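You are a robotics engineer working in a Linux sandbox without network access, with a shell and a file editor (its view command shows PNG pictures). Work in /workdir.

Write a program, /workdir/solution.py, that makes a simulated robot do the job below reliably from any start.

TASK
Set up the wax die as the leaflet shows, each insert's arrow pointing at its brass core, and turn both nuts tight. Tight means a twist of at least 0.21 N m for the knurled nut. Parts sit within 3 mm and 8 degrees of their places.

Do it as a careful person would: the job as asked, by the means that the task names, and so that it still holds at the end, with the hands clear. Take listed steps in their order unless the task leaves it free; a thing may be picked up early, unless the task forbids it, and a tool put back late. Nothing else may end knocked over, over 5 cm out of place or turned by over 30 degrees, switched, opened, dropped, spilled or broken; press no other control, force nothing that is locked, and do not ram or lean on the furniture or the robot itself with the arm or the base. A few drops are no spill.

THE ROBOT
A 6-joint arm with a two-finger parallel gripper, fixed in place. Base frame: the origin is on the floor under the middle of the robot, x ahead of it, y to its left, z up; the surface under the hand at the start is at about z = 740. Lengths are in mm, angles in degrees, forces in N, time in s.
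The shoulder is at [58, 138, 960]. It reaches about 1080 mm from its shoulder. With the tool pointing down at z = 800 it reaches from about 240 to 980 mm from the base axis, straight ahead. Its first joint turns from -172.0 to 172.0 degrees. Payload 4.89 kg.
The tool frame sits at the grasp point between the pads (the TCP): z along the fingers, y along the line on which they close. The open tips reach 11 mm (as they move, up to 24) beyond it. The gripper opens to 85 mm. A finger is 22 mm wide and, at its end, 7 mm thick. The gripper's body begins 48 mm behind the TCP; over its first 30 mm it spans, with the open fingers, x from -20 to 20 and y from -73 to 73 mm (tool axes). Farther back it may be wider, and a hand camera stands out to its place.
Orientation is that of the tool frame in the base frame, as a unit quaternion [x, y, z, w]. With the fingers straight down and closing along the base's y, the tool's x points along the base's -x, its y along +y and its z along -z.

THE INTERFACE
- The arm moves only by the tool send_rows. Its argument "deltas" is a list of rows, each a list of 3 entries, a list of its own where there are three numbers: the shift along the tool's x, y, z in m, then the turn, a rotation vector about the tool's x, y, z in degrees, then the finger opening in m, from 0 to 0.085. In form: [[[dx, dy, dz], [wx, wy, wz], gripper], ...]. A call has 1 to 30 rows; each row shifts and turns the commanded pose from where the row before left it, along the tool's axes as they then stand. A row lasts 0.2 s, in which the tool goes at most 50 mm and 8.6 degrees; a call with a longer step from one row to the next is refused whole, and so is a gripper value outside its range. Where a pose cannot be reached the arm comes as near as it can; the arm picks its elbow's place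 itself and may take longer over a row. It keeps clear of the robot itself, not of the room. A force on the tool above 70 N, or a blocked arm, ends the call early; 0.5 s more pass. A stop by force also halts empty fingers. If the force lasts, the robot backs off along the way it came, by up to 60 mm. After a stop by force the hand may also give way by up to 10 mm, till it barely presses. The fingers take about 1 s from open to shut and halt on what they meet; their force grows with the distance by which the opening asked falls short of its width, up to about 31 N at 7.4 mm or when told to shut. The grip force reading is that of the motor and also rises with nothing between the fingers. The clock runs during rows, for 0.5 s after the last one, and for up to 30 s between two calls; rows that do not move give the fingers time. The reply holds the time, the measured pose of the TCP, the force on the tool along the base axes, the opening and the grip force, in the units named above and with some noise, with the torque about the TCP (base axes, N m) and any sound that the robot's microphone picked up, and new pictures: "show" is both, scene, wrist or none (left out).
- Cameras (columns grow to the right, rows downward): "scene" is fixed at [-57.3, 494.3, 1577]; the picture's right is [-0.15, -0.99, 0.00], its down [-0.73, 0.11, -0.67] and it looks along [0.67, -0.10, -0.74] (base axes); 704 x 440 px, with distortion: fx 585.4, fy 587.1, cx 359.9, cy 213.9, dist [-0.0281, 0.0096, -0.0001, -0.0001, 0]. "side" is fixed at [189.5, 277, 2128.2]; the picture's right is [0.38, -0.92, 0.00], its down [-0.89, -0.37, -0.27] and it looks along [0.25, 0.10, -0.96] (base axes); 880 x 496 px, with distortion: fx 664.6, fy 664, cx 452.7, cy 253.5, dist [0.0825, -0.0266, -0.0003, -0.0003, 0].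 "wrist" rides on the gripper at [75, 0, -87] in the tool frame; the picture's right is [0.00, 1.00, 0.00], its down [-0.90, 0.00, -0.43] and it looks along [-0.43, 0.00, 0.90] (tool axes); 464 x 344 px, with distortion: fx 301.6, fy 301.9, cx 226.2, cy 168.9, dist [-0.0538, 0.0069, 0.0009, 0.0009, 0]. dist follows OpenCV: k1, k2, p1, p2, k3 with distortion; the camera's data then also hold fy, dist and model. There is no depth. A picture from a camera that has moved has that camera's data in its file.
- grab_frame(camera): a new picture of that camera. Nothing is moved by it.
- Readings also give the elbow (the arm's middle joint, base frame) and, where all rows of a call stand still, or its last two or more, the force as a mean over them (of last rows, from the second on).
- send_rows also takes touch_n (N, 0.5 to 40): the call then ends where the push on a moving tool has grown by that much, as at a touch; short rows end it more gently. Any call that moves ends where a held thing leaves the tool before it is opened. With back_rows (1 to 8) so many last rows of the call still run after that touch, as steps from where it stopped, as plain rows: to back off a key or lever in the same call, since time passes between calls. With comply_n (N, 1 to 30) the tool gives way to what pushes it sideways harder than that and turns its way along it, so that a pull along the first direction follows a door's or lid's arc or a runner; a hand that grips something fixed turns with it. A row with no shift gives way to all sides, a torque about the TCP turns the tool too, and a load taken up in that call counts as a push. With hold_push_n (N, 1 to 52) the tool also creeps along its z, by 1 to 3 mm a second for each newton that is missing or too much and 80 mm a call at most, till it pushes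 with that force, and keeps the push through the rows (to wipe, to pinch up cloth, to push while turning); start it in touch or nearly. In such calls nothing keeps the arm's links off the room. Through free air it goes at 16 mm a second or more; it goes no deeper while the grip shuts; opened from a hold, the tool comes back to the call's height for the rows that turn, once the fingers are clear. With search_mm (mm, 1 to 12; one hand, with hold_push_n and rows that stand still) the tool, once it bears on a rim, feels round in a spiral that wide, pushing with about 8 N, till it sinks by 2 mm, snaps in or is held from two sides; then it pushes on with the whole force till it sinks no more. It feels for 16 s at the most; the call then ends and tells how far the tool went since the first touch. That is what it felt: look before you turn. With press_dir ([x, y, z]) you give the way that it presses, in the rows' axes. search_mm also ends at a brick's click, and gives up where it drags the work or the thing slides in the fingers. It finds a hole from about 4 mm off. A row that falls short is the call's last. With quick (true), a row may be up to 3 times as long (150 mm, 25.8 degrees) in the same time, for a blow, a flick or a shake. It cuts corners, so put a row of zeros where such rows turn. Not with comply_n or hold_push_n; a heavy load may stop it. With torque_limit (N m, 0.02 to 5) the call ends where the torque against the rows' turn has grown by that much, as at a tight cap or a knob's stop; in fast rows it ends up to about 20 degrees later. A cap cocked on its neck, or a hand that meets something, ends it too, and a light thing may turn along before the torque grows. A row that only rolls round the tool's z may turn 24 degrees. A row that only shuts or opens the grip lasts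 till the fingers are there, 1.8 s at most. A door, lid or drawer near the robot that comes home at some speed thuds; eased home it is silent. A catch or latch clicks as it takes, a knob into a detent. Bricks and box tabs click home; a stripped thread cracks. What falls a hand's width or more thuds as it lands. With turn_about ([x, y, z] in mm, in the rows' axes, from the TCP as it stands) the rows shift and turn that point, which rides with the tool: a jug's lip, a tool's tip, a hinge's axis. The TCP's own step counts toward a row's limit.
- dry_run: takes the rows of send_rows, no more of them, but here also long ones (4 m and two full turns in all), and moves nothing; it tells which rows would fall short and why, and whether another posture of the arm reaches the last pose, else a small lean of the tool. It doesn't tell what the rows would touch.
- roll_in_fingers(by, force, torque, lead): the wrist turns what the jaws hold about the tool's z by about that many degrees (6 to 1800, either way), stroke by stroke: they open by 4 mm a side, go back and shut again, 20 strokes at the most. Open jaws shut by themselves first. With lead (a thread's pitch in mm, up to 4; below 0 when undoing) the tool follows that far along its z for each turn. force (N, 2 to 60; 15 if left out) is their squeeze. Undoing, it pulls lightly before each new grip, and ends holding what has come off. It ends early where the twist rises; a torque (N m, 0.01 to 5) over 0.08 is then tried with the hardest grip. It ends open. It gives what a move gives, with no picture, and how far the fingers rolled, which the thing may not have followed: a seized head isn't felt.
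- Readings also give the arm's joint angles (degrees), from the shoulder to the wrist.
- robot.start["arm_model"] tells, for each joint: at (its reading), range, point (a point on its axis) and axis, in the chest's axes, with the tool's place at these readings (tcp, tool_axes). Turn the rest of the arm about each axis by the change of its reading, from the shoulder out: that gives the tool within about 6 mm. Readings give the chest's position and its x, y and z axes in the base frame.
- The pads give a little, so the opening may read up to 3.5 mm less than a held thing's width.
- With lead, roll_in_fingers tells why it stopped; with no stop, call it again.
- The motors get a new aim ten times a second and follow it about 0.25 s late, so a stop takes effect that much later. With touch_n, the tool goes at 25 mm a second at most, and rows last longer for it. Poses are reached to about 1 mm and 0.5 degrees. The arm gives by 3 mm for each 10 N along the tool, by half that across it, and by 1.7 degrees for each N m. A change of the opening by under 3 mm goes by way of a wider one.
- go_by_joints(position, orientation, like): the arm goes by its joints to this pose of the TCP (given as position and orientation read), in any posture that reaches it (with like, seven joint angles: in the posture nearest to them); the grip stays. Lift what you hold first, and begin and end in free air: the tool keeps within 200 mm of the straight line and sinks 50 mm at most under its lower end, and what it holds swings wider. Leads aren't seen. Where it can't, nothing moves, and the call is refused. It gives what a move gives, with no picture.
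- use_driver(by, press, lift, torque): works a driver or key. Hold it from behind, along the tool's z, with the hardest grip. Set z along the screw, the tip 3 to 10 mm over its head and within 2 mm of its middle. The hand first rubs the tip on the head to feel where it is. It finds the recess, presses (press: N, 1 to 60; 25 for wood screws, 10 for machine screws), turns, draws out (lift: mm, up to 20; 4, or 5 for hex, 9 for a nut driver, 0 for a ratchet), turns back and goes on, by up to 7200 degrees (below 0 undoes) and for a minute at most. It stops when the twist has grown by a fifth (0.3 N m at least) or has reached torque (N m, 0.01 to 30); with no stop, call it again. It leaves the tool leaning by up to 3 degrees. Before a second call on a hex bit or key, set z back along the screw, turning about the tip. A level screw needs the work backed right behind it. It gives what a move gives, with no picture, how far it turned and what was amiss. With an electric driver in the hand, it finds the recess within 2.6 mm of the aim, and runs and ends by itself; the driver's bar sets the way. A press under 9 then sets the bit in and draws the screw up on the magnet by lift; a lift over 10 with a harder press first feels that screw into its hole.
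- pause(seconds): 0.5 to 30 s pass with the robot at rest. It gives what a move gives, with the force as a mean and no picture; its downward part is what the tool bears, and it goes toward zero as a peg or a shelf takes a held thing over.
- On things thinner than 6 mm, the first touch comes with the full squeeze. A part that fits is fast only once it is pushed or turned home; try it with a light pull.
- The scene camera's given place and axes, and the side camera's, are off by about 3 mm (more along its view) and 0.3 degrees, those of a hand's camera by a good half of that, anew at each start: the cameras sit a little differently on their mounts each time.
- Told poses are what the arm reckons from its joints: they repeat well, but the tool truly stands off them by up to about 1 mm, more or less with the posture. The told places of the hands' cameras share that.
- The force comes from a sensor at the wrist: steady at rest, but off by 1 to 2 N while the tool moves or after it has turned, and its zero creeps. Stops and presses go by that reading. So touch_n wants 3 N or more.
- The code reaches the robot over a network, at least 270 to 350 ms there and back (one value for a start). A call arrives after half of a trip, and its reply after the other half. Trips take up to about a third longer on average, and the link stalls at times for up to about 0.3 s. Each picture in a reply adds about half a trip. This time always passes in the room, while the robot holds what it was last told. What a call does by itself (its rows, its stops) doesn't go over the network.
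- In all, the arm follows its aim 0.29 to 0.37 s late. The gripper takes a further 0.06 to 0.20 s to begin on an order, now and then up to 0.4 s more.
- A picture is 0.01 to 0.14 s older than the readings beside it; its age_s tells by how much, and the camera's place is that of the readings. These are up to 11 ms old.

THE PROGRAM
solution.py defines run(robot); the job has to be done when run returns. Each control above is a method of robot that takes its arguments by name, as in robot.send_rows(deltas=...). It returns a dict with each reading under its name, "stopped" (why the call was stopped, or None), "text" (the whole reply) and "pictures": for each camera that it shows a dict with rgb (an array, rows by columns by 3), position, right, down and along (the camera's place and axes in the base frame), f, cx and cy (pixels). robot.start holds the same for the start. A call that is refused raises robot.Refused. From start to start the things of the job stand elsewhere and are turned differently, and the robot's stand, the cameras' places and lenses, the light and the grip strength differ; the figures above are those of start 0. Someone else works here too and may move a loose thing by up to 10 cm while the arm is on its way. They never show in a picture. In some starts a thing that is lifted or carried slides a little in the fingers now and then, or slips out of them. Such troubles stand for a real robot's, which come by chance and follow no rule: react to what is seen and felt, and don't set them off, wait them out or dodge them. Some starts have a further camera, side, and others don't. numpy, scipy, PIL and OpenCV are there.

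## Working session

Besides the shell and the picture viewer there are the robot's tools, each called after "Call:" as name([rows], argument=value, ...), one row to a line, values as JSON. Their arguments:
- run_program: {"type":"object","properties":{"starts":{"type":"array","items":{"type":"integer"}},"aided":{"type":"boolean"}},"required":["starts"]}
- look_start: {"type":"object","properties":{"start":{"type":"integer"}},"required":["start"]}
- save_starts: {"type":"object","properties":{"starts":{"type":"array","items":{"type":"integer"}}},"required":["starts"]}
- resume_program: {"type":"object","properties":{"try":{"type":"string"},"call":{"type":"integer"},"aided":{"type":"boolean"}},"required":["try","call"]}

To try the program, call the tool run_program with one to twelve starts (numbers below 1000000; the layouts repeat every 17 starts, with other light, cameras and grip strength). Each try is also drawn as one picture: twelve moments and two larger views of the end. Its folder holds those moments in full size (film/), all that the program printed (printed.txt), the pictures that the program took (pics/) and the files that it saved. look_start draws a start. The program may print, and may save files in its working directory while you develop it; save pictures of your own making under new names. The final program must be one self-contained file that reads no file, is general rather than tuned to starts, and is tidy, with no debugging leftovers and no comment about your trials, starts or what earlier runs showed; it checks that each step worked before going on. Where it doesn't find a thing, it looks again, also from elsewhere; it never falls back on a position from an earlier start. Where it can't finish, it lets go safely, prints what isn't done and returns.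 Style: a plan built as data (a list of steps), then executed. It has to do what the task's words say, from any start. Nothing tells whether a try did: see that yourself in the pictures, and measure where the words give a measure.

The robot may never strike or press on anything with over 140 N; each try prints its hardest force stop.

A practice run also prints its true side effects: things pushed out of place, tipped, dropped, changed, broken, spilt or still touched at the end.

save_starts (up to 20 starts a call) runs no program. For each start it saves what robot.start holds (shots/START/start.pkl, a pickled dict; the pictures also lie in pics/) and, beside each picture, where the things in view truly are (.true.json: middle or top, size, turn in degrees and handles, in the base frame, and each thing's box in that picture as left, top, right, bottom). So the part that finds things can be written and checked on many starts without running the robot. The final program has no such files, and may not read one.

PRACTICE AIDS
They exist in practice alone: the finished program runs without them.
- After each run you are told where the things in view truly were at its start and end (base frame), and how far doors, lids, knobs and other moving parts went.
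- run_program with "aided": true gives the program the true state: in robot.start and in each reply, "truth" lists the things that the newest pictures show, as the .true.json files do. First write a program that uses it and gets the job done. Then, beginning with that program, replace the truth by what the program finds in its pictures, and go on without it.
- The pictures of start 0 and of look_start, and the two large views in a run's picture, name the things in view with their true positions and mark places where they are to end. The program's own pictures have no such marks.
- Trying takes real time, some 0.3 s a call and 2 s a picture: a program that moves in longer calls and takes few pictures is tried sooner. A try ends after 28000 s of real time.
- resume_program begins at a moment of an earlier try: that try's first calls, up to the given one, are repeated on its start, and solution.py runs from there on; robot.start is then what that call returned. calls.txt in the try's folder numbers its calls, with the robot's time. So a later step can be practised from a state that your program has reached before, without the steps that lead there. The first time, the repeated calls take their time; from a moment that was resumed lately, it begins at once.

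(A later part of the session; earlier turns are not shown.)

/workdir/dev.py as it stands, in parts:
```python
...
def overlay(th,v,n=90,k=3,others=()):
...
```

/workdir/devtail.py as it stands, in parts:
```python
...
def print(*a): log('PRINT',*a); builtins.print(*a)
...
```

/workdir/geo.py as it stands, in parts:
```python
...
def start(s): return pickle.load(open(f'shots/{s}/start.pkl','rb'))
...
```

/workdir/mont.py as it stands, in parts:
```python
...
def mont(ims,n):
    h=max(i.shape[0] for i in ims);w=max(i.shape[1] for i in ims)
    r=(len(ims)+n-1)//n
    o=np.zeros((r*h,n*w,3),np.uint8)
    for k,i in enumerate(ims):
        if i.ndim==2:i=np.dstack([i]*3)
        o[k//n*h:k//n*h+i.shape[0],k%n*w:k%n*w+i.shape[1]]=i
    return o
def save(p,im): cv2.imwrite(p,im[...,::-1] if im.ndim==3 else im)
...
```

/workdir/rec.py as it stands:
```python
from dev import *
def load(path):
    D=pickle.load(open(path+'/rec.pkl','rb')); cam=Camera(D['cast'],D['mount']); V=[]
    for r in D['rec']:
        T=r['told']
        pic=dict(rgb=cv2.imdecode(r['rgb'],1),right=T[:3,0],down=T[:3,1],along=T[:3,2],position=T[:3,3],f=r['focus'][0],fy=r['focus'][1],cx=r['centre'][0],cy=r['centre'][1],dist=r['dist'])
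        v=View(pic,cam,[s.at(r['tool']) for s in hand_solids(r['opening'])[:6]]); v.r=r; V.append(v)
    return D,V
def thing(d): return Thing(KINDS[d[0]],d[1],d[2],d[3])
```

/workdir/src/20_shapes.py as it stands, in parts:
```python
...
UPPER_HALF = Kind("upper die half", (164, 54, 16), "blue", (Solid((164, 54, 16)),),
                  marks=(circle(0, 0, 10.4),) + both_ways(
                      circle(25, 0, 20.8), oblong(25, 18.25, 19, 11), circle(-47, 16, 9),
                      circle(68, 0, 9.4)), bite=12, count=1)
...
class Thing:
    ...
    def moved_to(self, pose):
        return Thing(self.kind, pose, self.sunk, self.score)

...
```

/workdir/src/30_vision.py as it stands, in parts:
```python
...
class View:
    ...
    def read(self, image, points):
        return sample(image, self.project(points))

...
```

```bash
cd /workdir && awk '/STEP first knurled/,/STEP second knu/' runs/010_start6/log.txt | grep -v '^     \.' | sed "s/{'by.*1.25}//" | cut -c1-200; for d in runs/010_*; do echo "== ${d#runs/010_start} $(grep CALIB $d/log.txt | cut -d']' -f2-)"; grep -E 'STEP| held|search_mm|STAGE' $d/log.txt | python3 -c "
import sys,re,numpy as np
for l in sys.stdin:
    if l.startswith('STEP'): st=l.split('#')[0][5:]; n=0; continue
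    if ' held #' in l:
        a=[np.array(x.split(),float) for x in re.findall(r'\[([^\]]*)\]',l)]; n+=1
        t=int(re.search(r' t(\d+) y',l).group(1)) if len(a)>3 else -1
        if np.abs(a[1]).max()>1 or np.abs(a[2]).max()>1.5 or len(a)<4 or np.abs(a[3]).max()>1.3 or min(t,180-t)>1 or n>1: print(st,n,l.strip())
    elif 'STAGE' in l: print(st,l.strip()); n-=1
    else: print(st,l.strip()[:200])
"; done
```

```text
STEP first knurled nut #272 cpu 116
 inspect #276 nut[915.4 305.8 747.8] t0.0 y0.0 s0.83 -> nut[914.7 306.1 747.8] t0.0 y0.0 s0.86 TRUE-est [ 0.3 -1.1  0.2] t0 y66.0
 pick yaw/lean 50.0 [-0. -0.  0.] w28 o40 gap3.8 cost0.0 
    #279 t719.3 send {'touch_n': 6} [914.3, 305.6, 792.2] F [-0.2, 0.1, 0.3] M [0.0, -0.02, 0.02] o 40.0 0.1 
    #280 t722.1 send {'touch_n': 5} [914.5, 305.4, 767.4] F [0.1, 0.0, 0.0] M [0.0, 0.02, 0.0] o 40.0 0.0 
 held #284 [-0.86  0.33 19.65] change [-0.25  0.33  0.07] [-0.56 -0.71  0.  ] s0.89 TRUE-est [-0.1 -1.2 -0.1] t0 y51.0
    #287 t738.3 send {'touch_n': 6} [711.2, 441.4, 820.9] F [0.0, 0.8, 0.1] M [-0.01, 0.02, -0.01] o 27.1 19.6 stopped in row 19: touch
    #288 t803.9 roll  [711.2, 440.9, 816.1] F [-2.16, -0.47, 0.46] M [-0.08, -0.37, -0.35] o 41.2 0.0 fingers rolled: 1060.0 | strokes: 7
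    #289 t866.6 roll  [711.9, 441.5, 811.9] F [-2.09, -0.76, 0.73] M [-0.06, -0.34, -0.34] o 41.2 0.1 fingers rolled: 900.0 | strokes: 6
    #290 t926.7 roll  [711.2, 440.9, 810.5] F [-2.34, -1.08, 0.17] M [-0.04, -0.37, -0.38] o 40.7 0.1 fingers rolled: 540.0 | strokes: 7
    #291 t1003.1 roll  [711.7, 441.5, 811.6] F [-1.84, -0.27, 0.23] M [-0.12, -0.3, -0.35] o 42.1 0.1 fingers rolled: 700.0 | strokes: 8
    #292 t1063.3 roll  [711.7, 441.4, 811.2] F [-2.01, -0.53, 1.03] M [-0.06, -0.26, -0.35] o 42.1 0.1 fingers rolled: 480.0 | strokes: 7
    #293 t1123.6 roll  [711.9, 441.7, 811.3] F [-2.31, -0.38, 1.02] M [-0.14, -0.32, -0.35] o 42.1 0.3 fingers rolled: 480.0 | strokes: 7
    #294 t1185.7 roll  [712.0, 441.5, 811.5] F [-0.34, 0.27, -0.02] M [-0.09, -0.03, -0.04] o 42.3 0.1 fingers rolled: 467.0 | strokes: 7
    #295 t1213.8 roll  [712.2, 441.4, 811.1] F [-0.34, 0.0, -0.07] M [-0.04, -0.03, -0.05] o 41.2 0.0 fingers rolled: 180.0 | strokes: 4 | stopped: the twist at the wrist rose to the torque asked for
 seated [-0.1 -0.1  0.2] s0.86 TRUE-est [ 0.4 -0.4  0.1] t0 y27.0
STEP second knurled nut #300 cpu 121
== 1  t0.0 y-44.7 s0.00 [ 0.1   1.3   0.49 -0.25  0.35 -0.23] [ 0.02 -0.02] 0.97
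second ring core  #63 t175.7 send {} [564.3, 532.0, 862.3] F [-0.2, 1.4, -1.1] M [-0.14, -0.01, -0.04] o 0.0 24.7 stopped in row 8: the held thing left the tool; the commanded pose is now the measured one
second ring core  PRINT second ring core: a move was cut short (stopped in row 8: the held thing left the tool; the commanded pose is now the measured one)
second ring core  #86 t231.6 send {} [568.0, 531.4, 863.7] F [0.7, -0.5, -0.2] M [0.01, 0.05, -0.01] o 0.0 23.4 stopped in row 8: the held thing left the tool; the commanded pose is now the measured one
second ring core  PRINT second ring core: a move was cut short (stopped in row 8: the held thing left the tool; the commanded pose is now the measured one)
second ring core  pick yaw/lean -43.0 [-28. -29.   0.] w20 o26 gap1.6 cost22.3 STAGE
second ring core  #151 t417.8 send {} [630.3, 212.9, 862.2] F [0.7, 1.4, -1.1] M [-0.16, 0.11, -0.01] o 0.0 25.1 stopped in row 10: the held thing left the tool; the commanded pose is now the measured one
second ring core  PRINT second ring core: a move was cut short (stopped in row 10: the held thing left the tool; the commanded pose is now the measured one)
second ring core  pick yaw/lean -38.0 [-25. -32.   0.] w20 o32 gap1.7 cost16.4 STAGE
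second ring core  #198 t547.1 send {} [351.1, 364.6, 863.2] F [0.3, -0.4, -0.7] M [0.05, 0.06, 0.02] o 0.0 25.0 stopped in row 8: the held thing left the tool; the commanded pose is now the measured one
second ring core  PRINT second ring core: a move was cut short (stopped in row 8: the held thing left the tool; the commanded pose is now the measured one)
upper die half  #348 t939.6 send {} [548.6, 281.5, 844.1] F [0.7, 0.8, -2.0] M [-0.1, 0.12, 0.0] o 0.0 24.5 stopped in row 9: the held thing left the tool; the commanded pose is now the measured one
upper die half  PRINT upper die half: a move was cut short (stopped in row 9: the held thing left the tool; the commanded pose is now the measured one)
second knurled nut  #437 t1331.7 send {} [675.1, 230.1, 848.9] F [-0.2, 1.0, -1.8] M [-0.1, 0.0, 0.03] o 0.0 24.7 stopped in row 15: the held thing left the tool; the commanded pose is now the measured one
second knurled nut  PRINT second knurled nut: a move was cut short (stopped in row 15: the held thing left the tool; the commanded pose is now the measured one)
== 10  t0.1 y-44.8 s0.00 [-2.59 -0.12 -0.73  0.02  0.19 -0.03] [ 0.01 -0.04] 0.95
second ring core  pick yaw/lean 10.0 [  9. -49.   0.] w20 o32 gap4.4 cost15.8 STAGE
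second ring core  pick yaw/lean 50.0 [ 8. -6.  0.] w20 o32 gap17.5 cost2.2 STAGE
second guide dowel  2 held #196 [ 0.64 -0.   29.33] change [-0.07  0.09  0.14] [-0.1  -0.11 -0.  ] s0.83 TRUE-est [-0.4  0.3  0.2] t1 y117.0
second knurled nut  pick yaw/lean 40.0 [ 19. -23.   0.] w28 o40 gap2.0 cost13.2 STAGE
second knurled nut  #286 t1042.8 send {} [987.8, 140.7, 845.5] F [0.6, -0.3, -0.7] M [0.06, 0.02, 0.02] o 0.0 16.4 stopped in row 8: the held thing left the tool; the commanded pose is now the measured one
second knurled nut  PRINT second knurled nut: a move was cut short (stopped in row 8: the held thing left the tool; the commanded pose is now the measured one)
second knurled nut  pick yaw/lean 40.0 [ 19. -23.   0.] w28 o40 gap0.8 cost18.3 STAGE
== 13  t0.1 y-45.0 s0.00 [ 0.26  0.42  0.44 -0.    0.19  0.05] [ 0.03 -0.  ] 0.95
second head insert  2 held #110 [-1.75 -0.11 28.55] change [-0.09 -0.03  0.09] [-0.01 -0.29  0.01] s0.29 TRUE-est [ 0.5 -0.5 -0.1] t1 y-45.0
second head insert  #115 t306.2 send {'hold_push_n': 10, 'search_mm': 3} [755.8, 423.8, 800.4] F [-1.36, -0.84, 6.71] M [0.05, -0.01, 0.0] o 18.0 22.3 the tool went since the first touch: [-0.7, -0.1, -0.1] | stopped in 
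second guide dowel  pick yaw/lean 40.0 [ 6. -8.  0.] w8 o20 gap18.7 cost2.2 STAGE
upper die half  pick yaw/lean -38.0 [-6. -8.  0.] w54 o66 gap2.6 cost9.1 STAGE
second knurled nut  pick yaw/lean 40.0 [ 13. -15.   0.] w28 o40 gap0.8 cost15.1 STAGE
== 15  t0.1 y-44.8 s0.00 [-1.33 -0.93 -1.64 -0.39  0.02 -0.04] [ 0.01 -0.01] 0.96
second ring core  pick yaw/lean 10.0 [  3. -20.   0.] w20 o32 gap15.3 cost5.9 STAGE
second head insert  pick yaw/lean 41.0 [ 20. -23.   0.] w10 o22 gap14.9 cost8.0 STAGE
== 16  t0.1 y-45.0 s0.00 [ 0.72  0.27 -0.15 -0.06  0.01  0.01] [ 0.05 -0.02] 0.96
second ring core  pick yaw/lean 20.0 [  7. -19.   0.] w20 o32 gap15.8 cost5.0 STAGE
second guide dowel  2 held #179 [-0.11 -0.05 28.86] change [ 0.07 -0.04  0.1 ] [-0.07 -0.07 -0.  ] s0.86 TRUE-est [-0.3  0.5  0.2] t1 y113.0
nozzle bush  2 held #227 [ 0.21 -0.01 26.  ] change [ 0.06  0.08 -0.05] [-0.34  0.43  0.  ] s0.76 TRUE-est [-0.3  0.4  0.4] t0 y-124.0
second knurled nut  pick yaw/lean 40.0 [ 13. -15.   0.] w28 o40 gap0.7 cost15.1 STAGE
== 3  t0.1 y-45.0 s0.00 [ 1.68  1.32 -3.04  0.01  0.13 -0.03] [ 0.06 -0.04] 0.96
first ring core  pick yaw/lean 50.0 [ 8. -6.  0.] w20 o32 gap17.8 cost2.2 STAGE
second ring core  pick yaw/lean 50.0 [ 15. -13.   0.] w20 o32 gap15.8 cost4.9 STAGE
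first head insert  1 held #129 [ 0.31 -0.04 28.19] change [-1.03 -0.04 -0.02] [-0.01  0.74 -0.  ] s0.71 TRUE-est [0.3 0.3 0.5] t0 y135.0
upper die half  1 held #219 [ 0.3  -0.14 19.66] change [ 0.33 -0.14  3.02] [-0.04 -3.57  0.41] s0.51 TRUE-est [ 0.3  0.3 -4.2] t0 y-45.0
== 4  t0.0 y-44.8 s0.00 [-0.9  -0.61  5.69 -0.09  0.09 -0.26] [-0.04  0.02] 0.96
second head insert  pick yaw/lean -13.0 [ -7. -29.   0.] w10 o16 gap15.3 cost18.9 STAGE
first guide dowel  pick yaw/lean 50.0 [ 8. -6.  0.] w8 o20 gap18.9 cost2.2 STAGE
second guide dowel  pick yaw/lean 50.0 [ 8. -6.  0.] w8 o20 gap18.8 cost2.2 STAGE
second guide dowel  2 held #210 [-0.39  0.38 29.12] change [-0.1   0.08 -0.04] [-0.04 -0.04 -0.  ] s0.86 TRUE-est [ 0.8 -0.2  0.1] t0 y38.0
nozzle bush  1 held #257 [-0.93  0.55 26.25] change [-0.34  0.55  0.65] [0.1  0.02 0.  ] s0.76 TRUE-est [-0.2 -0.3  0.6] t2 y86.0
nozzle bush  2 held #262 [-0.89  0.61 26.23] change [ 0.04  0.06 -0.02] [ 0.03 -0.02 -0.  ] s0.76 TRUE-est [-0.9 -0.7  1.4] t2 y86.0
nozzle bush  #268 t711.2 send {'hold_push_n': 10, 'search_mm': 3} [687.4, 463.6, 810.9] F [-0.21, -0.58, 5.84] M [-0.07, -0.03, 0.0] o 21.7 28.7 the tool went since the first touch: [0.6, 0.4, -12.1] | stopped in 
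second knurled nut  pick yaw/lean 50.0 [ 8. -6.  0.] w28 o40 gap1.9 cost7.6 STAGE
== 5  t0.0 y-44.8 s0.00 [ 0.86 -1.08  0.91 -0.01  0.29 -0.33] [ 0.01 -0.04] 0.96
== 6  t0.1 y-44.9 s0.00 [ 1.05 -0.29  1.55 -0.12  0.18  0.02] [ 0.01 -0.01] 0.96
first ring core  1 held #48 [ 0.28  0.11 27.87] change [-0.07  0.11  0.34] [ 0.25  0.29 -0.  ] s0.80 TRUE-est [-0.2 -1.4  1.4] t0 y-48.0
second head insert  pick yaw/lean 86.0 [10. -1.  0.] w18 o30 gap18.0 cost2.5 STAGE
second guide dowel  pick yaw/lean 50.0 [ 15. -13.   0.] w8 o20 gap17.4 cost4.9 STAGE
upper die half  pick yaw/lean 36.0 [ 6. -8.  0.] w54 o66 gap1.8 cost7.5 STAGE
== 7  t0.0 y-45.2 s0.00 [-0.36  0.9   2.29  0.1  -0.23  0.09] [-0.   -0.06] 0.94
second guide dowel  pick yaw/lean 73.0 [ 38. -12.   0.] w8 o20 gap1.1 cost17.6 STAGE
second knurled nut  #259 t897.6 send {} [734.7, 241.4, 845.5] F [0.3, -1.1, -0.3] M [0.09, 0.06, 0.02] o 0.0 17.2 stopped in row 7: the held thing left the tool; the commanded pose is now the measured one
second knurled nut  PRINT second knurled nut: a move was cut short (stopped in row 7: the held thing left the tool; the commanded pose is now the measured one)
== 8  t0.1 y-45.0 s0.00 [-0.28 -1.36 -3.31 -0.27  0.07 -0.06] [-0.02  0.04] 0.96
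second guide dowel  1 held #156 [-1.73  1.15 28.45] change [-1.42  1.15 -0.51] [ 0.62  0.75 -0.  ] s0.61 TRUE-est [-1.5  0.1 -0.7] t1 y-130.0
second guide dowel  2 held #162 [-1.55  1.01 28.56] change [ 0.19 -0.15  0.1 ] [ 0.45  0.53 -0.  ] s0.61 TRUE-est [-1.6  0.3 -0.2] t0 y-130.0
nozzle bush  pick yaw/lean 134.0 [-22. -21.   0.] w22 o34 gap1.5 cost9.9 STAGE
== 9  t0.1 y-44.8 s0.00 [-0.84 -1.81 -1.57 -0.13  0.13  0.1 ] [ 0.01 -0.  ] 0.96
first head insert  #85 t225.4 send {} [630.1, 500.9, 860.9] F [0.3, -0.9, 0.7] M [0.1, 0.03, -0.03] o 0.0 19.0 stopped in row 9: the held thing left the tool; the commanded pose is now the measured one
first head insert  PRINT first head insert: a move was cut short (stopped in row 9: the held thing left the tool; the commanded pose is now the measured one)
first head insert  1 held #110 [ 2.16 -0.11 28.32] change [ 0.36 -0.11  0.27] [-0.01  0.45 -0.01] s0.69 TRUE-est [ 0.1 -0.7 -1.5] t0 y135.0
upper die half  1 held #225 [-0.63  0.39 20.35] change [-0.21  0.39  3.  ] [ 0.04 -4.87 -0.01] s0.49 TRUE-est [ 1.1 -0.2 -6.4] t1 y134.0
upper die half  2 held #232 [-1.04  0.15 25.71] change [-0.41 -0.24  5.36] [-0.12 -0.72  0.3 ] s0.80 TRUE-est [ 0.6 -0.4 -0.8] t1 y135.0
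```

```bash
cd /workdir && f(){ awk "/STEP $2/,/seated/" runs/010_start$1/log.txt | awk '/ held #/,/let go/' | cut -c1-170; echo; }; f 10 "second guide"; f 13 "second head"; f 16 "second guide"; f 16 "nozzle"; f 4 nozzle; f 8 "second guide"
```

```text
 held #190 [ 0.71 -0.1  29.19] change [ 0.16 -0.1   0.15] [-0.02 -0.   -0.  ] s0.81 TRUE-est [-0.4 -0.2  0.3] t0 y117.0
     . #191 t534.2 send {} [816.9, 313.5, 820.6] F [0.3, -1.0, -3.0] M [0.0, 0.06, 0.0] o 8.1 21.0 
     . #192 t535.7 send {} [817.8, 313.0, 820.4] F [0.4, -0.7, -2.8] M [-0.04, 0.08, 0.0] o 8.1 21.1 
    #193 t539.0 send {'touch_n': 6} [817.8, 313.4, 813.6] F [-0.4, 0.2, 0.0] M [-0.03, -0.01, 0.0] o 8.1 20.4 stopped in row 12: touch
     . #194 t541.1 send {} [818.0, 313.2, 831.3] F [-0.1, -0.3, -0.5] M [0.03, -0.02, -0.01] o 8.1 20.4 
     . #195 t542.7 send {} [816.9, 313.6, 831.1] F [0.24, -0.15, -0.41] M [0.04, 0.0, 0.01] o 8.1 20.4 
 held #196 [ 0.64 -0.   29.33] change [-0.07  0.09  0.14] [-0.1  -0.11 -0.  ] s0.83 TRUE-est [-0.4  0.3  0.2] t1 y117.0
     . #197 t545.1 send {} [817.1, 313.3, 821.4] F [0.0, -0.2, 0.3] M [0.03, 0.0, 0.0] o 8.1 20.2 
    #198 t551.1 send {'touch_n': 6} [817.0, 313.6, 800.7] F [0.3, 0.3, 0.2] M [-0.01, 0.01, 0.0] o 8.1 20.6 stopped in row 26: touch
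 let go: foot in die [ 46.82 -16.13 -14.71]

 held #105 [-1.65 -0.08 28.46] change [-0.08 -0.08  0.13] [-0.01 -0.6  -0.01] s0.30 TRUE-est [ 0.2 -0.4  0.4] t0 y-46.0
     . #106 t282.7 send {} [756.9, 424.6, 820.2] F [-3.0, 2.3, -3.1] M [-0.46, -0.29, -0.01] o 18.0 21.8 
    #107 t285.7 send {'touch_n': 6} [756.6, 424.4, 813.6] F [-1.4, -1.3, 0.9] M [0.09, -0.1, 0.0] o 18.0 22.1 stopped in row 11: touch
     . #108 t287.7 send {} [757.0, 425.6, 830.1] F [0.1, -0.2, 0.0] M [0.02, 0.01, -0.02] o 18.0 21.5 
     . #109 t289.4 send {} [756.4, 424.5, 830.7] F [0.31, -0.27, -0.72] M [0.02, 0.07, -0.01] o 18.0 21.7 
 held #110 [-1.75 -0.11 28.55] change [-0.09 -0.03  0.09] [-0.01 -0.29  0.01] s0.29 TRUE-est [ 0.5 -0.5 -0.1] t1 y-45.0
     . #111 t291.9 send {} [756.7, 423.5, 820.6] F [-0.1, -0.3, -0.5] M [0.04, 0.0, 0.0] o 18.0 21.5 
     . #112 t293.3 send {} [756.3, 425.1, 820.7] F [0.2, -0.6, -0.2] M [0.09, 0.03, 0.03] o 18.0 21.9 
     . #113 t294.7 send {} [756.6, 424.1, 820.7] F [-0.5, -0.1, -0.8] M [0.01, -0.05, 0.0] o 18.0 21.7 
    #114 t297.9 send {'touch_n': 6} [756.2, 423.8, 813.4] F [0.1, -1.0, -0.7] M [0.14, 0.02, -0.01] o 18.0 22.1 stopped in row 12: touch
    #115 t306.2 send {'hold_push_n': 10, 'search_mm': 3} [755.8, 423.8, 800.4] F [-1.36, -0.84, 6.71] M [0.05, -0.01, 0.0] o 18.0 22.3 the tool went since the first touch
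 let go: foot in die [ 25.14  18.15 -14.2 ]

 held #173 [-0.18 -0.01 28.76] change [-0.02 -0.01 -0.08] [0.11 0.15 0.  ] s0.85 TRUE-est [ 0.2 -0.5  0.6] t1 y113.0
     . #174 t459.4 send {} [781.7, 277.7, 820.4] F [2.6, 1.1, -0.6] M [-0.24, 0.41, 0.07] o 8.0 35.6 
     . #175 t460.6 send {} [782.8, 276.6, 820.6] F [1.9, 1.3, -0.9] M [-0.28, 0.29, 0.05] o 8.0 35.6 
    #176 t463.9 send {'touch_n': 6} [782.6, 276.8, 813.1] F [0.2, 0.5, 0.8] M [0.02, 0.1, 0.0] o 8.0 35.5 stopped in row 12: touch
     . #177 t465.8 send {} [782.5, 275.8, 830.7] F [0.9, -0.1, -1.2] M [0.01, 0.15, -0.01] o 8.0 35.5 
     . #178 t467.3 send {} [782.4, 277.5, 830.7] F [0.65, -0.15, -0.85] M [0.1, 0.11, -0.01] o 8.0 36.0 
 held #179 [-0.11 -0.05 28.86] change [ 0.07 -0.04  0.1 ] [-0.07 -0.07 -0.  ] s0.86 TRUE-est [-0.3  0.5  0.2] t1 y113.0
     . #180 t469.7 send {} [782.4, 277.8, 820.9] F [1.0, -0.3, 0.6] M [0.07, 0.16, 0.01] o 8.0 35.6 
     . #181 t471.0 send {} [782.4, 276.7, 821.3] F [0.6, 0.1, 0.4] M [0.0, 0.12, 0.01] o 8.0 35.9 
    #182 t477.2 send {'touch_n': 6} [782.4, 276.9, 800.5] F [-0.2, -0.1, -0.5] M [0.14, -0.01, 0.01] o 8.0 35.8 stopped in row 27: touch
 let go: foot in die [ 47.11 -15.97 -14.46]

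 held #221 [ 0.15 -0.09 26.05] change [-0.29 -0.09 -0.4 ] [-0.17  0.25  0.  ] s0.75 TRUE-est [ 0.3  0.4 -0.2] t0 y-124.0
     . #222 t584.3 send {} [761.4, 322.1, 829.9] F [-4.6, -3.1, 1.5] M [0.61, -0.75, -0.19] o 22.0 35.8 
     . #223 t585.6 send {} [761.7, 321.1, 829.9] F [-4.5, -2.6, 0.8] M [0.54, -0.72, -0.18] o 22.0 35.5 
    #224 t588.8 send {'touch_n': 6} [761.5, 321.4, 823.0] F [-0.7, 1.4, 0.2] M [-0.19, -0.13, -0.02] o 22.0 35.4 stopped in row 11: touch
     . #225 t590.7 send {} [761.3, 320.4, 840.2] F [-0.8, 0.4, 0.0] M [-0.06, -0.12, -0.04] o 22.0 35.5 
     . #226 t592.2 send {} [761.3, 321.7, 839.6] F [-0.05, 0.33, -0.39] M [-0.04, -0.04, -0.02] o 22.0 35.4 
 held #227 [ 0.21 -0.01 26.  ] change [ 0.06  0.08 -0.05] [-0.34  0.43  0.  ] s0.76 TRUE-est [-0.3  0.4  0.4] t0 y-124.0
     . #228 t594.6 send {} [761.1, 321.3, 829.6] F [-0.4, 0.0, 0.4] M [0.01, -0.06, -0.01] o 22.0 35.9 
    #229 t600.0 send {'touch_n': 6} [761.3, 321.6, 812.2] F [0.2, 0.1, -0.9] M [-0.04, -0.01, -0.02] o 22.0 35.7 stopped in row 23: touch
 let go: foot in die [0.78 0.53 4.21]

 held #257 [-0.93  0.55 26.25] change [-0.34  0.55  0.65] [0.1  0.02 0.  ] s0.76 TRUE-est [-0.2 -0.3  0.6] t2 y86.0
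     . #258 t690.8 send {} [687.4, 463.1, 831.0] F [-0.2, 4.2, -0.8] M [-0.68, -0.03, -0.05] o 22.0 29.0 
    #259 t694.2 send {'touch_n': 6} [687.5, 463.0, 823.1] F [0.0, 0.4, 0.7] M [-0.02, -0.06, -0.02] o 22.0 28.7 stopped in row 13: touch
     . #260 t696.2 send {} [687.1, 463.0, 840.0] F [-0.2, 0.3, -0.8] M [-0.05, -0.03, -0.02] o 22.0 29.0 
     . #261 t697.8 send {} [687.9, 463.6, 839.8] F [-0.29, 0.29, -0.57] M [-0.03, -0.06, -0.02] o 22.0 28.8 
 held #262 [-0.89  0.61 26.23] change [ 0.04  0.06 -0.02] [ 0.03 -0.02 -0.  ] s0.76 TRUE-est [-0.9 -0.7  1.4] t2 y86.0
     . #263 t700.2 send {} [687.7, 463.9, 830.2] F [-0.5, -0.1, -0.3] M [0.02, -0.07, -0.02] o 22.0 28.9 
     . #264 t701.6 send {} [688.1, 462.8, 829.9] F [-0.4, 0.2, 0.0] M [-0.02, -0.04, 0.0] o 22.0 29.0 
     . #265 t703.0 send {} [687.2, 462.5, 829.9] F [0.0, 0.3, 0.1] M [-0.03, 0.0, -0.01] o 22.0 29.3 
     . #266 t704.3 send {} [686.8, 463.4, 830.9] F [-0.2, 0.0, -0.3] M [0.0, -0.04, -0.01] o 22.0 29.1 
    #267 t707.6 send {'touch_n': 6} [686.9, 463.4, 823.2] F [0.0, 0.3, 0.7] M [-0.01, -0.03, 0.01] o 22.0 28.4 stopped in row 12: touch
    #268 t711.2 send {'hold_push_n': 10, 'search_mm': 3} [687.4, 463.6, 810.9] F [-0.21, -0.58, 5.84] M [-0.07, -0.03, 0.0] o 21.7 28.7 the tool went since the first touc
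 let go: foot in die [-0.35  0.04  2.68]

 held #156 [-1.73  1.15 28.45] change [-1.42  1.15 -0.51] [ 0.62  0.75 -0.  ] s0.61 TRUE-est [-1.5  0.1 -0.7] t1 y-130.0
     . #157 t399.2 send {} [779.1, 278.0, 820.6] F [1.6, 7.7, -1.8] M [-1.23, 0.25, 0.11] o 8.1 27.7 
     . #158 t400.5 send {} [779.0, 278.0, 820.5] F [1.3, 7.9, -2.6] M [-1.24, 0.22, 0.09] o 8.1 27.9 
    #159 t403.4 send {'touch_n': 6} [778.9, 278.0, 814.6] F [0.0, 0.6, 1.1] M [-0.08, 0.0, 0.01] o 8.1 27.6 stopped in row 10: touch
     . #160 t405.1 send {} [778.7, 278.0, 830.2] F [0.1, 0.3, -0.3] M [-0.06, 0.0, -0.01] o 8.1 28.1 
     . #161 t406.6 send {} [779.7, 278.5, 830.7] F [0.18, -0.03, -0.1] M [0.02, -0.02, 0.02] o 8.1 28.4 
 held #162 [-1.55  1.01 28.56] change [ 0.19 -0.15  0.1 ] [ 0.45  0.53 -0.  ] s0.61 TRUE-est [-1.6  0.3 -0.2] t0 y-130.0
     . #163 t408.9 send {} [779.8, 277.2, 820.5] F [0.2, -0.4, 0.9] M [0.05, 0.02, 0.0] o 8.1 27.7 
     . #164 t410.1 send {} [779.8, 277.2, 820.5] F [-0.2, -0.5, 0.7] M [0.08, -0.04, -0.01] o 8.1 27.7 
     . #165 t411.4 send {} [779.6, 278.3, 820.3] F [-0.2, 0.1, 0.7] M [0.0, -0.03, 0.01] o 8.1 27.8 
    #166 t417.2 send {'touch_n': 6} [780.6, 278.4, 800.5] F [0.1, 0.0, 1.0] M [-0.03, -0.07, -0.01] o 8.1 28.3 stopped in row 25: touch
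 let go: foot in die [ 47.54 -14.86 -14.06]
```

```bash
cd /workdir && for d in runs/010_*; do echo -n "${d#runs/010_start}: "; grep ' roll ' $d/log.txt | sed -E 's/.* M \[[^,]*,[^,]*, ([^]]*)\].*/\1/' | tr '\n' ' '; echo; done; sed -n '287,292p' runs/010_start6/calls.txt | cut -c1-200; tail -3 runs/010_start6/calls.txt | cut -c1-200
```

```text
1: 0.13 0.14 0.02 0.09 0.11 0.02 
10: -0.02 -0.02 -0.02 -0.01 -0.02 -0.02 0.01 
13: 0.02 0.02 0.0 0.02 -0.01 -0.01 -0.03 0.01 0.0 0.0 0.03 0.02 0.02 0.01 
15: 0.02 0.02 -0.01 0.02 0.01 0.0 
16: -0.2 -0.2 -0.04 -0.2 -0.21 -0.04 
3: 0.15 0.17 0.01 0.15 0.15 0.0 
4: -0.1 -0.09 -0.02 -0.1 -0.1 -0.05 
5: -0.23 -0.22 0.1 -0.22 -0.23 -0.23 -0.06 -0.12 
6: -0.35 -0.34 -0.38 -0.35 -0.35 -0.35 -0.04 -0.05 -0.36 -0.35 -0.15 0.05 
7: 0.07 0.03 0.02 0.02 0.07 0.04 -0.01 
8: 0.19 0.18 0.03 0.16 0.21 0.02 
9: -0.13 -0.09 -0.08 -0.15 -0.12 -0.01 
287 738.3 s send_rows
288 803.9 s roll_in_fingers
289 866.6 s roll_in_fingers
290 926.7 s roll_in_fingers
291 1003.1 s roll_in_fingers
292 1063.3 s roll_in_fingers
326 1524.2 s send_rows
327 1524.6 s grab_frame
328 1527.7 s send_rows
```

```bash
cd /workdir && grep -n roll runs/010_start15/calls.txt | head -3; cat > solution.py <<'E'
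import numpy as np
def run(robot):
    out=[]
    p=np.array(robot.start['position'])
    def go(a,g,n=1,still=2,pic=False,**k):
        r=robot.send_rows(deltas=[[[0,0,0],[0,0,a],g]]*n+[[[0,0,0],[0,0,0],g]]*still,**(dict(show='wrist') if pic else {}),**k)
        s=f"{r['joint angles'][-1]:.0f}:{r['ft_torque'][2]:.2f}"
        if pic:
            t=[t for t in r['truth'] if t['name']=='knurled nut' and np.linalg.norm((t['centre']-p)[:2])<10]
            s+=f"/y{t[0]['yaw']:.0f}/o{r['opening']}" if t else '/?'
        if 'sound' in r['text'] or 'crack' in r['text']: s+=r['text'][-100:]
        out.append(s); return r
    def flush(t): print(t,' '.join(out)); out.clear()
    r=go(0,.041); print(r['text'])
    for i in range(5): go(-10,.041,3)
    flush('open back')
    for stroke in range(3):
        go(0,0,1,4,True)
        for i in range(15): go(2,0,5,pic=True)
        go(0,.041,1,4,True); flush('stroke')
        go(-15,.041,10)
E
```

```text
255:255 738.2 s roll_in_fingers
256:256 802.4 s roll_in_fingers
257:257 839.1 s roll_in_fingers
```

Call:
resume_program(try="010_start6", call=289, aided=true)

```text
start 6: the program ran to its end; ended at 1020 s after 60 calls; force stops 0; side effects: none; picture: runs/011_start6/film.png
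truly, at the start (base frame, mm): ring core middle [633.0, 635.0, 763.0], turned -43.0 degrees; guide dowel middle [699.0, 370.0, 756.0], turned 177.0 degrees; head insert middle [687.0, 675.0, 756.0], turned 173.0 degrees; ring core middle [760.0, 506.0, 757.0], turned 90.0 degrees; guide dowel middle [670.0, 740.0, 756.0], turned 163.0 degrees; head insert middle [620.0, 452.0, 756.0], turned -139.0 degrees; upper die half middle [959.0, 169.0, 748.0], turned -144.0 degrees; nozzle bush middle [716.0, 263.0, 752.0], turned 179.0 degrees; knurled nut middle [860.0, 196.0, 748.0], turned 27.0 degrees; knurled nut middle [915.0, 305.0, 748.0], turned 66.0 degrees
truly, at the end (base frame, mm): ring core middle [743.0, 410.0, 773.0], turned -48.0 degrees; guide dowel middle [738.0, 437.0, 772.0], turned 72.0 degrees; head insert middle [791.0, 388.0, 772.0], turned -45.0 degrees; ring core middle [778.0, 375.0, 773.0], turned 86.0 degrees; guide dowel middle [782.0, 348.0, 772.0], turned -112.0 degrees; head insert middle [730.0, 397.0, 772.0], turned 135.0 degrees; upper die half middle [760.0, 393.0, 778.0], turned -45.0 degrees; nozzle bush middle [760.0, 393.0, 786.0], turned 104.0 degrees; knurled nut middle [860.0, 196.0, 748.0], turned 27.0 degrees; knurled nut middle [712.0, 441.0, 794.0], turned 30.0 degrees; parts block middle [599.0, 560.0, 749.0], turned -43.0 degrees; leaflet middle [973.0, 531.0, 873.0], turned -43.0 degrees; cast signet ring middle [476.0, 651.0, 743.0], turned 14.0 degrees; cast oval ring middle [517.0, 691.0, 746.0], turned -123.0 degrees; cast ribbed ring middle [433.0, 608.0, 744.0], turned -132.0 degrees; cast signet ring middle [558.0, 740.0, 743.0], turned 133.0 degrees
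time: 868.1
position: [712.1, 441.5, 812.0]
orientation: [0.887, 0.463, -0.005, -0.003]
ft_force: [-2.2, -0.7, 0.6]
mean force: [-2.1, -0.66, 0.71]
ft_torque: [-0.06, -0.34, -0.35]
opening: 41.2
finger_force: 0.0
joint angles: [24.2, 50.5, 0.0, 66.0, 115.9, 89.6, 149.1]
elbow: [355.9, 141.1, 1229.9]
joints allow a turn about the tool's z of: [20.0, -320.0]
chest position: [-0.1, 0.1, 959.9]
chest axes: [[1.0, 0.0, 0.0], [0.0, 1.0, 0.0], [0.0, 0.0, 1.0]]
open back 149:-0.35 119:-0.30 89:-0.24 59:-0.18 29:-0.12 -1:-0.03
stroke -1:-0.06/y-110/o26.9 9:-0.04/y-120/o26.9 19:-0.07/y-130/o26.9 29:-0.09/y-140/o26.9 39:-0.11/y-150/o26.9 49:-0.13/y-160/o26.9 59:-0.15/y-170/o26.9 69:-0.18/y180/o26.9 79:-0.21/y170/o26.9 89:-0.23/y160/o26.9 99:-0.26/y150/o26.9 109:-0.26/y140/o26.9 119:-0.28/y130/o26.9 129:-0.31/y120/o26.9 139:-0.31/y110/o26.9 149:-0.32/y100/o26.9 149:-0.35/y100/o41.2
stroke -1:-0.04 -1:-0.04/y100/o26.9 9:-0.04/y90/o26.9 19:-0.07/y80/o26.9 29:-0.11/y70/o26.9 39:-0.11/y60/o26.9 49:-0.12/y50/o26.9 59:-0.03/y40/o26.9 69:0.00/y35/o27.1 79:-0.15/y34/o28.1 89:-0.19/y34/o27.6 98:-0.04/y34/o27.1 109:-0.14/y33/o28.1 119:-0.24/y33/o27.6 129:-0.06/y33/o27.1 139:-0.19/y33/o28.1 149:-0.26/y33/o27.6 149:-0.34/y33/o40.7
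stroke -1:-0.04 -1:-0.05/y33/o27.6 9:0.09/y32/o27.1 19:0.05/y32/o28.1 29:-0.01/y32/o27.6 39:0.07/y32/o27.1 49:0.05/y31/o28.1 59:-0.12/y31/o27.6 69:-0.03/y31/o27.1 79:-0.09/y31/o27.6 89:-0.17/y31/o27.6 99:-0.07/y31/o26.9 109:-0.13/y30/o27.6 119:-0.23/y30/o27.6 129:-0.16/y30/o26.9 139:-0.15/y30/o27.6 149:-0.25/y30/o27.6 149:-0.35/y30/o41.6
```

```bash
cd /workdir && python3 - <<'E'
s=open('solution.py').read()
s=s[:s.index("    r=go(0,.041); print")]+'''    r=go(0,.041)
    for i in range(5): go(-10,.041,3)
    flush('open back')
    go(0,0,1,4,True); go(10,0,12,pic=True); go(0,.041,1,4,True); go(-10,.041,12); flush('run')
    go(0,0,1,4,True)
    for i in range(5):
        r=go(1,0,28,pic=True,torque_limit=0.1)
        if r['stopped']: print(r['stopped']); break
    flush('to home')
    for i in range(24): go(1,0,2,pic=True)
    go(0,.041,1,4,True); flush('slow')
    for speed in (3,8,20):
        go(0,0,1,4,True)
        for lim in (.2,.25,.3,.35,.4,.5,.6):
            r=go(speed,0,60//speed,pic=True,torque_limit=lim); out.append(f"[{lim} {'STOP' if r['stopped'] else 'no'}]")
            r=go(0,.041,1,4); out.pop(); go(-r['joint angles'][-1]/10,.041,10); out.pop(); go(0,0,1,4); out.pop()
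        flush(f'speed {speed}')
'''
s=s.replace("""/y{t[0]['yaw']:.0f}""","""/y{t[0]['yaw']:g}""")
open('solution.py','w').write(s); open('exp_nut.py','w').write(s)
E
```

```text
(no output)
```

Call:
resume_program(try="010_start15", call=256, aided=true)

```text
start 15: the program ran to its end; ended at 1111 s after 127 calls; force stops 0; side effects: die nut1 is still touched; picture: runs/012_start15/film.png
truly, at the start (base frame, mm): ring core middle [780.0, 665.0, 757.0], turned 110.0 degrees; guide dowel middle [476.0, 667.0, 756.0], turned 148.0 degrees; head insert middle [727.0, 759.0, 756.0], turned 41.0 degrees; ring core middle [724.0, 608.0, 757.0], turned 101.0 degrees; guide dowel middle [525.0, 446.0, 756.0], turned 164.0 degrees; head insert middle [638.0, 625.0, 762.0], turned 45.0 degrees; upper die half middle [598.0, 387.0, 748.0], turned -116.0 degrees; nozzle bush middle [839.0, 452.0, 760.0], turned 51.0 degrees; knurled nut middle [893.0, 307.0, 748.0], turned -91.0 degrees; knurled nut middle [925.0, 262.0, 748.0], turned -165.0 degrees
truly, at the end (base frame, mm): ring core middle [777.0, 446.0, 773.0], turned 146.0 degrees; guide dowel middle [782.0, 419.0, 772.0], turned -137.0 degrees; head insert middle [791.0, 458.0, 772.0], turned -45.0 degrees; ring core middle [743.0, 481.0, 773.0], turned 97.0 degrees; guide dowel middle [738.0, 508.0, 772.0], turned -121.0 degrees; head insert middle [730.0, 468.0, 772.0], turned 135.0 degrees; upper die half middle [760.0, 463.0, 778.0], turned 135.0 degrees; nozzle bush middle [760.0, 463.0, 786.0], turned -24.0 degrees; knurled nut middle [893.0, 307.0, 748.0], turned -91.0 degrees; knurled nut middle [712.0, 512.0, 794.0], turned 134.0 degrees; parts block middle [602.0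, 626.0, 749.0], turned -45.0 degrees; leaflet middle [1019.0, 548.0, 873.0], turned -42.0 degrees; cast signet ring middle [476.0, 722.0, 743.0], turned 14.0 degrees; cast oval ring middle [517.0, 762.0, 746.0], turned -123.0 degrees; cast ribbed ring middle [433.0, 679.0, 744.0], turned -132.0 degrees; cast signet ring middle [557.0, 811.0, 743.0], turned 133.0 degrees
open back 154:0.03 123:0.02 94:0.02 64:0.01 33:0.00 4:0.00
run 4:0.00/y3/o27.5 124:0.04/y-117/o27.5 124:0.02/y-117/o41.5 4:0.00
stopped in row 10: the torque grew by the amount asked; the commanded pose is now the measured one
to home 4:-0.01/y-117/o27.5 31:0.01/y-144/o27.5 59:0.04/y-172/o27.5 87:0.04/y160/o27.5 96:-0.03/y154/o27.2
slow 98:0.10/y153/o27.2 100:0.11/y151/o27.2 102:0.14/y150/o27.2 104:0.17/y148/o27.2 106:0.19/y147/o27.2 107:0.23/y146/o27.2 110:0.24/y144/o26.8 111:0.29/y143/o27.2 113:0.29/y142/o27.2 115:0.43/y140/o27.2 117:0.39/y139/o27.2 119:0.40/y138/o27.2 121:0.57/y137/o27.5 123:0.49/y135/o27.5 125:0.37/y135/o27.5 127:0.32/y135/o27.5 129:0.36/y134/o28.0 131:0.29/y134/o28.0 133:0.28/y134/o28.0 135:0.24/y133/o28.0 137:0.19/y133/o28.0 139:0.25/y133/o28.0 142:0.15/y133/o27.5 144:0.11/y133/o27.5 144:0.01/y133/o41.5
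speed 3 144:-0.04/y133/o27.5 149:-0.44/y133/o27.2 [0.2 STOP] 1:-0.32/y133/o27.2 [0.25 STOP] 1:-0.30/y134/o27.2 [0.3 STOP] 1:-0.30/y134/o27.2 [0.35 STOP] 2:-0.28/y134/o27.2 [0.4 STOP] 3:-0.20/y134/o27.2 [0.5 STOP] 5:-0.11/y134/o27.5 [0.6 STOP]
speed 8 -0:-0.11/y134/o27.2 1:-0.35/y134/o27.2 [0.2 STOP] 1:-0.33/y134/o27.2 [0.25 STOP] 2:-0.24/y134/o27.2 [0.3 STOP] 2:-0.30/y134/o27.2 [0.35 STOP] 2:-0.24/y134/o27.2 [0.4 STOP] 3:-0.19/y134/o27.2 [0.5 STOP] 5:-0.11/y134/o27.5 [0.6 STOP]
speed 20 0:0.03/y134/o26.8 2:-0.30/y134/o27.2 [0.2 STOP] 2:-0.30/y134/o27.2 [0.25 STOP] 3:-0.06/y134/o27.2 [0.3 STOP] 2:-0.28/y134/o27.2 [0.35 STOP] 6:-0.13/y134/o27.5 [0.4 STOP] 5:-0.10/y134/o27.5 [0.5 STOP] 60:0.27/y134/o27.2 [0.6 no]
```

```bash
cd /workdir && cat > t9.py <<'E'
from rec import *
ims=[]
for s,n in ((8,156),(3,219),(9,225),(9,110),(13,105),(4,262)):
    D,V=load(f'runs/010_start{s}')
    v=[v for v in V if v.r['n']==n][0]
    h=thing(v.r['held']); h=h.moved_to(v.r['tool']@h.pose)
    k=1 if h.kind is UPPER_HALF else 3
    n_=450//k
    ims.append(overlay(h,v,n_,k))
save('v/a.png',mont(ims,3))
E
python3 t9.py; awk "/STEP second guide/,/held/" runs/010_start8/log.txt | cut -c1-200 | tail -12
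```

```text
     . #145 t374.1 send {} [746.9, 364.2, 832.0] F [0.04, 1.56, -0.81] M [-0.21, -0.02, 0.0] o 85.1 0.1 
 inspect #146 dowel[746. 399. 764.] t0.1 y0.0 s0.55 -> dowel[745.9 399.  763.7] t0.0 y0.0 s0.59 TRUE-est [0.1 1.  0.3] t0 y-25.0
 pick yaw/lean 50.0 [ 0.  0. -0.] w8 o20 gap20.7 cost0.7 
     . #147 t380.8 send {} [745.7, 399.0, 830.8] F [0.6, 3.58, -1.12] M [-0.6, 0.12, 0.06] o 20.7 0.1 
    #149 t382.9 send {'touch_n': 6} [745.8, 399.2, 815.7] F [-0.5, 0.1, -0.2] M [0.0, -0.06, 0.03] o 20.7 0.1 
     . #150 t384.2 send {} [745.7, 399.0, 815.7] F [-0.4, 0.3, -0.2] M [-0.04, -0.03, 0.01] o 20.7 0.1 
     . #151 t385.5 send {} [745.7, 399.1, 815.8] F [-0.3, 0.6, -0.3] M [-0.09, -0.05, -0.01] o 20.7 0.0 
    #152 t388.0 send {'touch_n': 5} [745.6, 398.8, 792.5] F [0.4, 0.3, 0.1] M [-0.03, 0.07, -0.01] o 20.7 0.0 
     . #153 t390.1 send {} [745.6, 398.8, 792.7] F [0.2, 0.09, 0.22] M [0.0, 0.04, -0.01] o 8.1 27.9 
     . #154 t391.4 send {} [746.4, 399.4, 798.7] F [-0.2, -0.1, -0.2] M [0.02, 0.0, -0.02] o 8.1 27.7 
     . #155 t397.0 send {} [781.6, 276.9, 831.1] F [1.47, 7.88, -1.91] M [-1.29, 0.21, 0.11] o 8.1 28.0 
 held #156 [-1.73  1.15 28.45] change [-1.42  1.15 -0.51] [ 0.62  0.75 -0.  ] s0.61 TRUE-est [-1.5  0.1 -0.7] t1 y-130.0
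```

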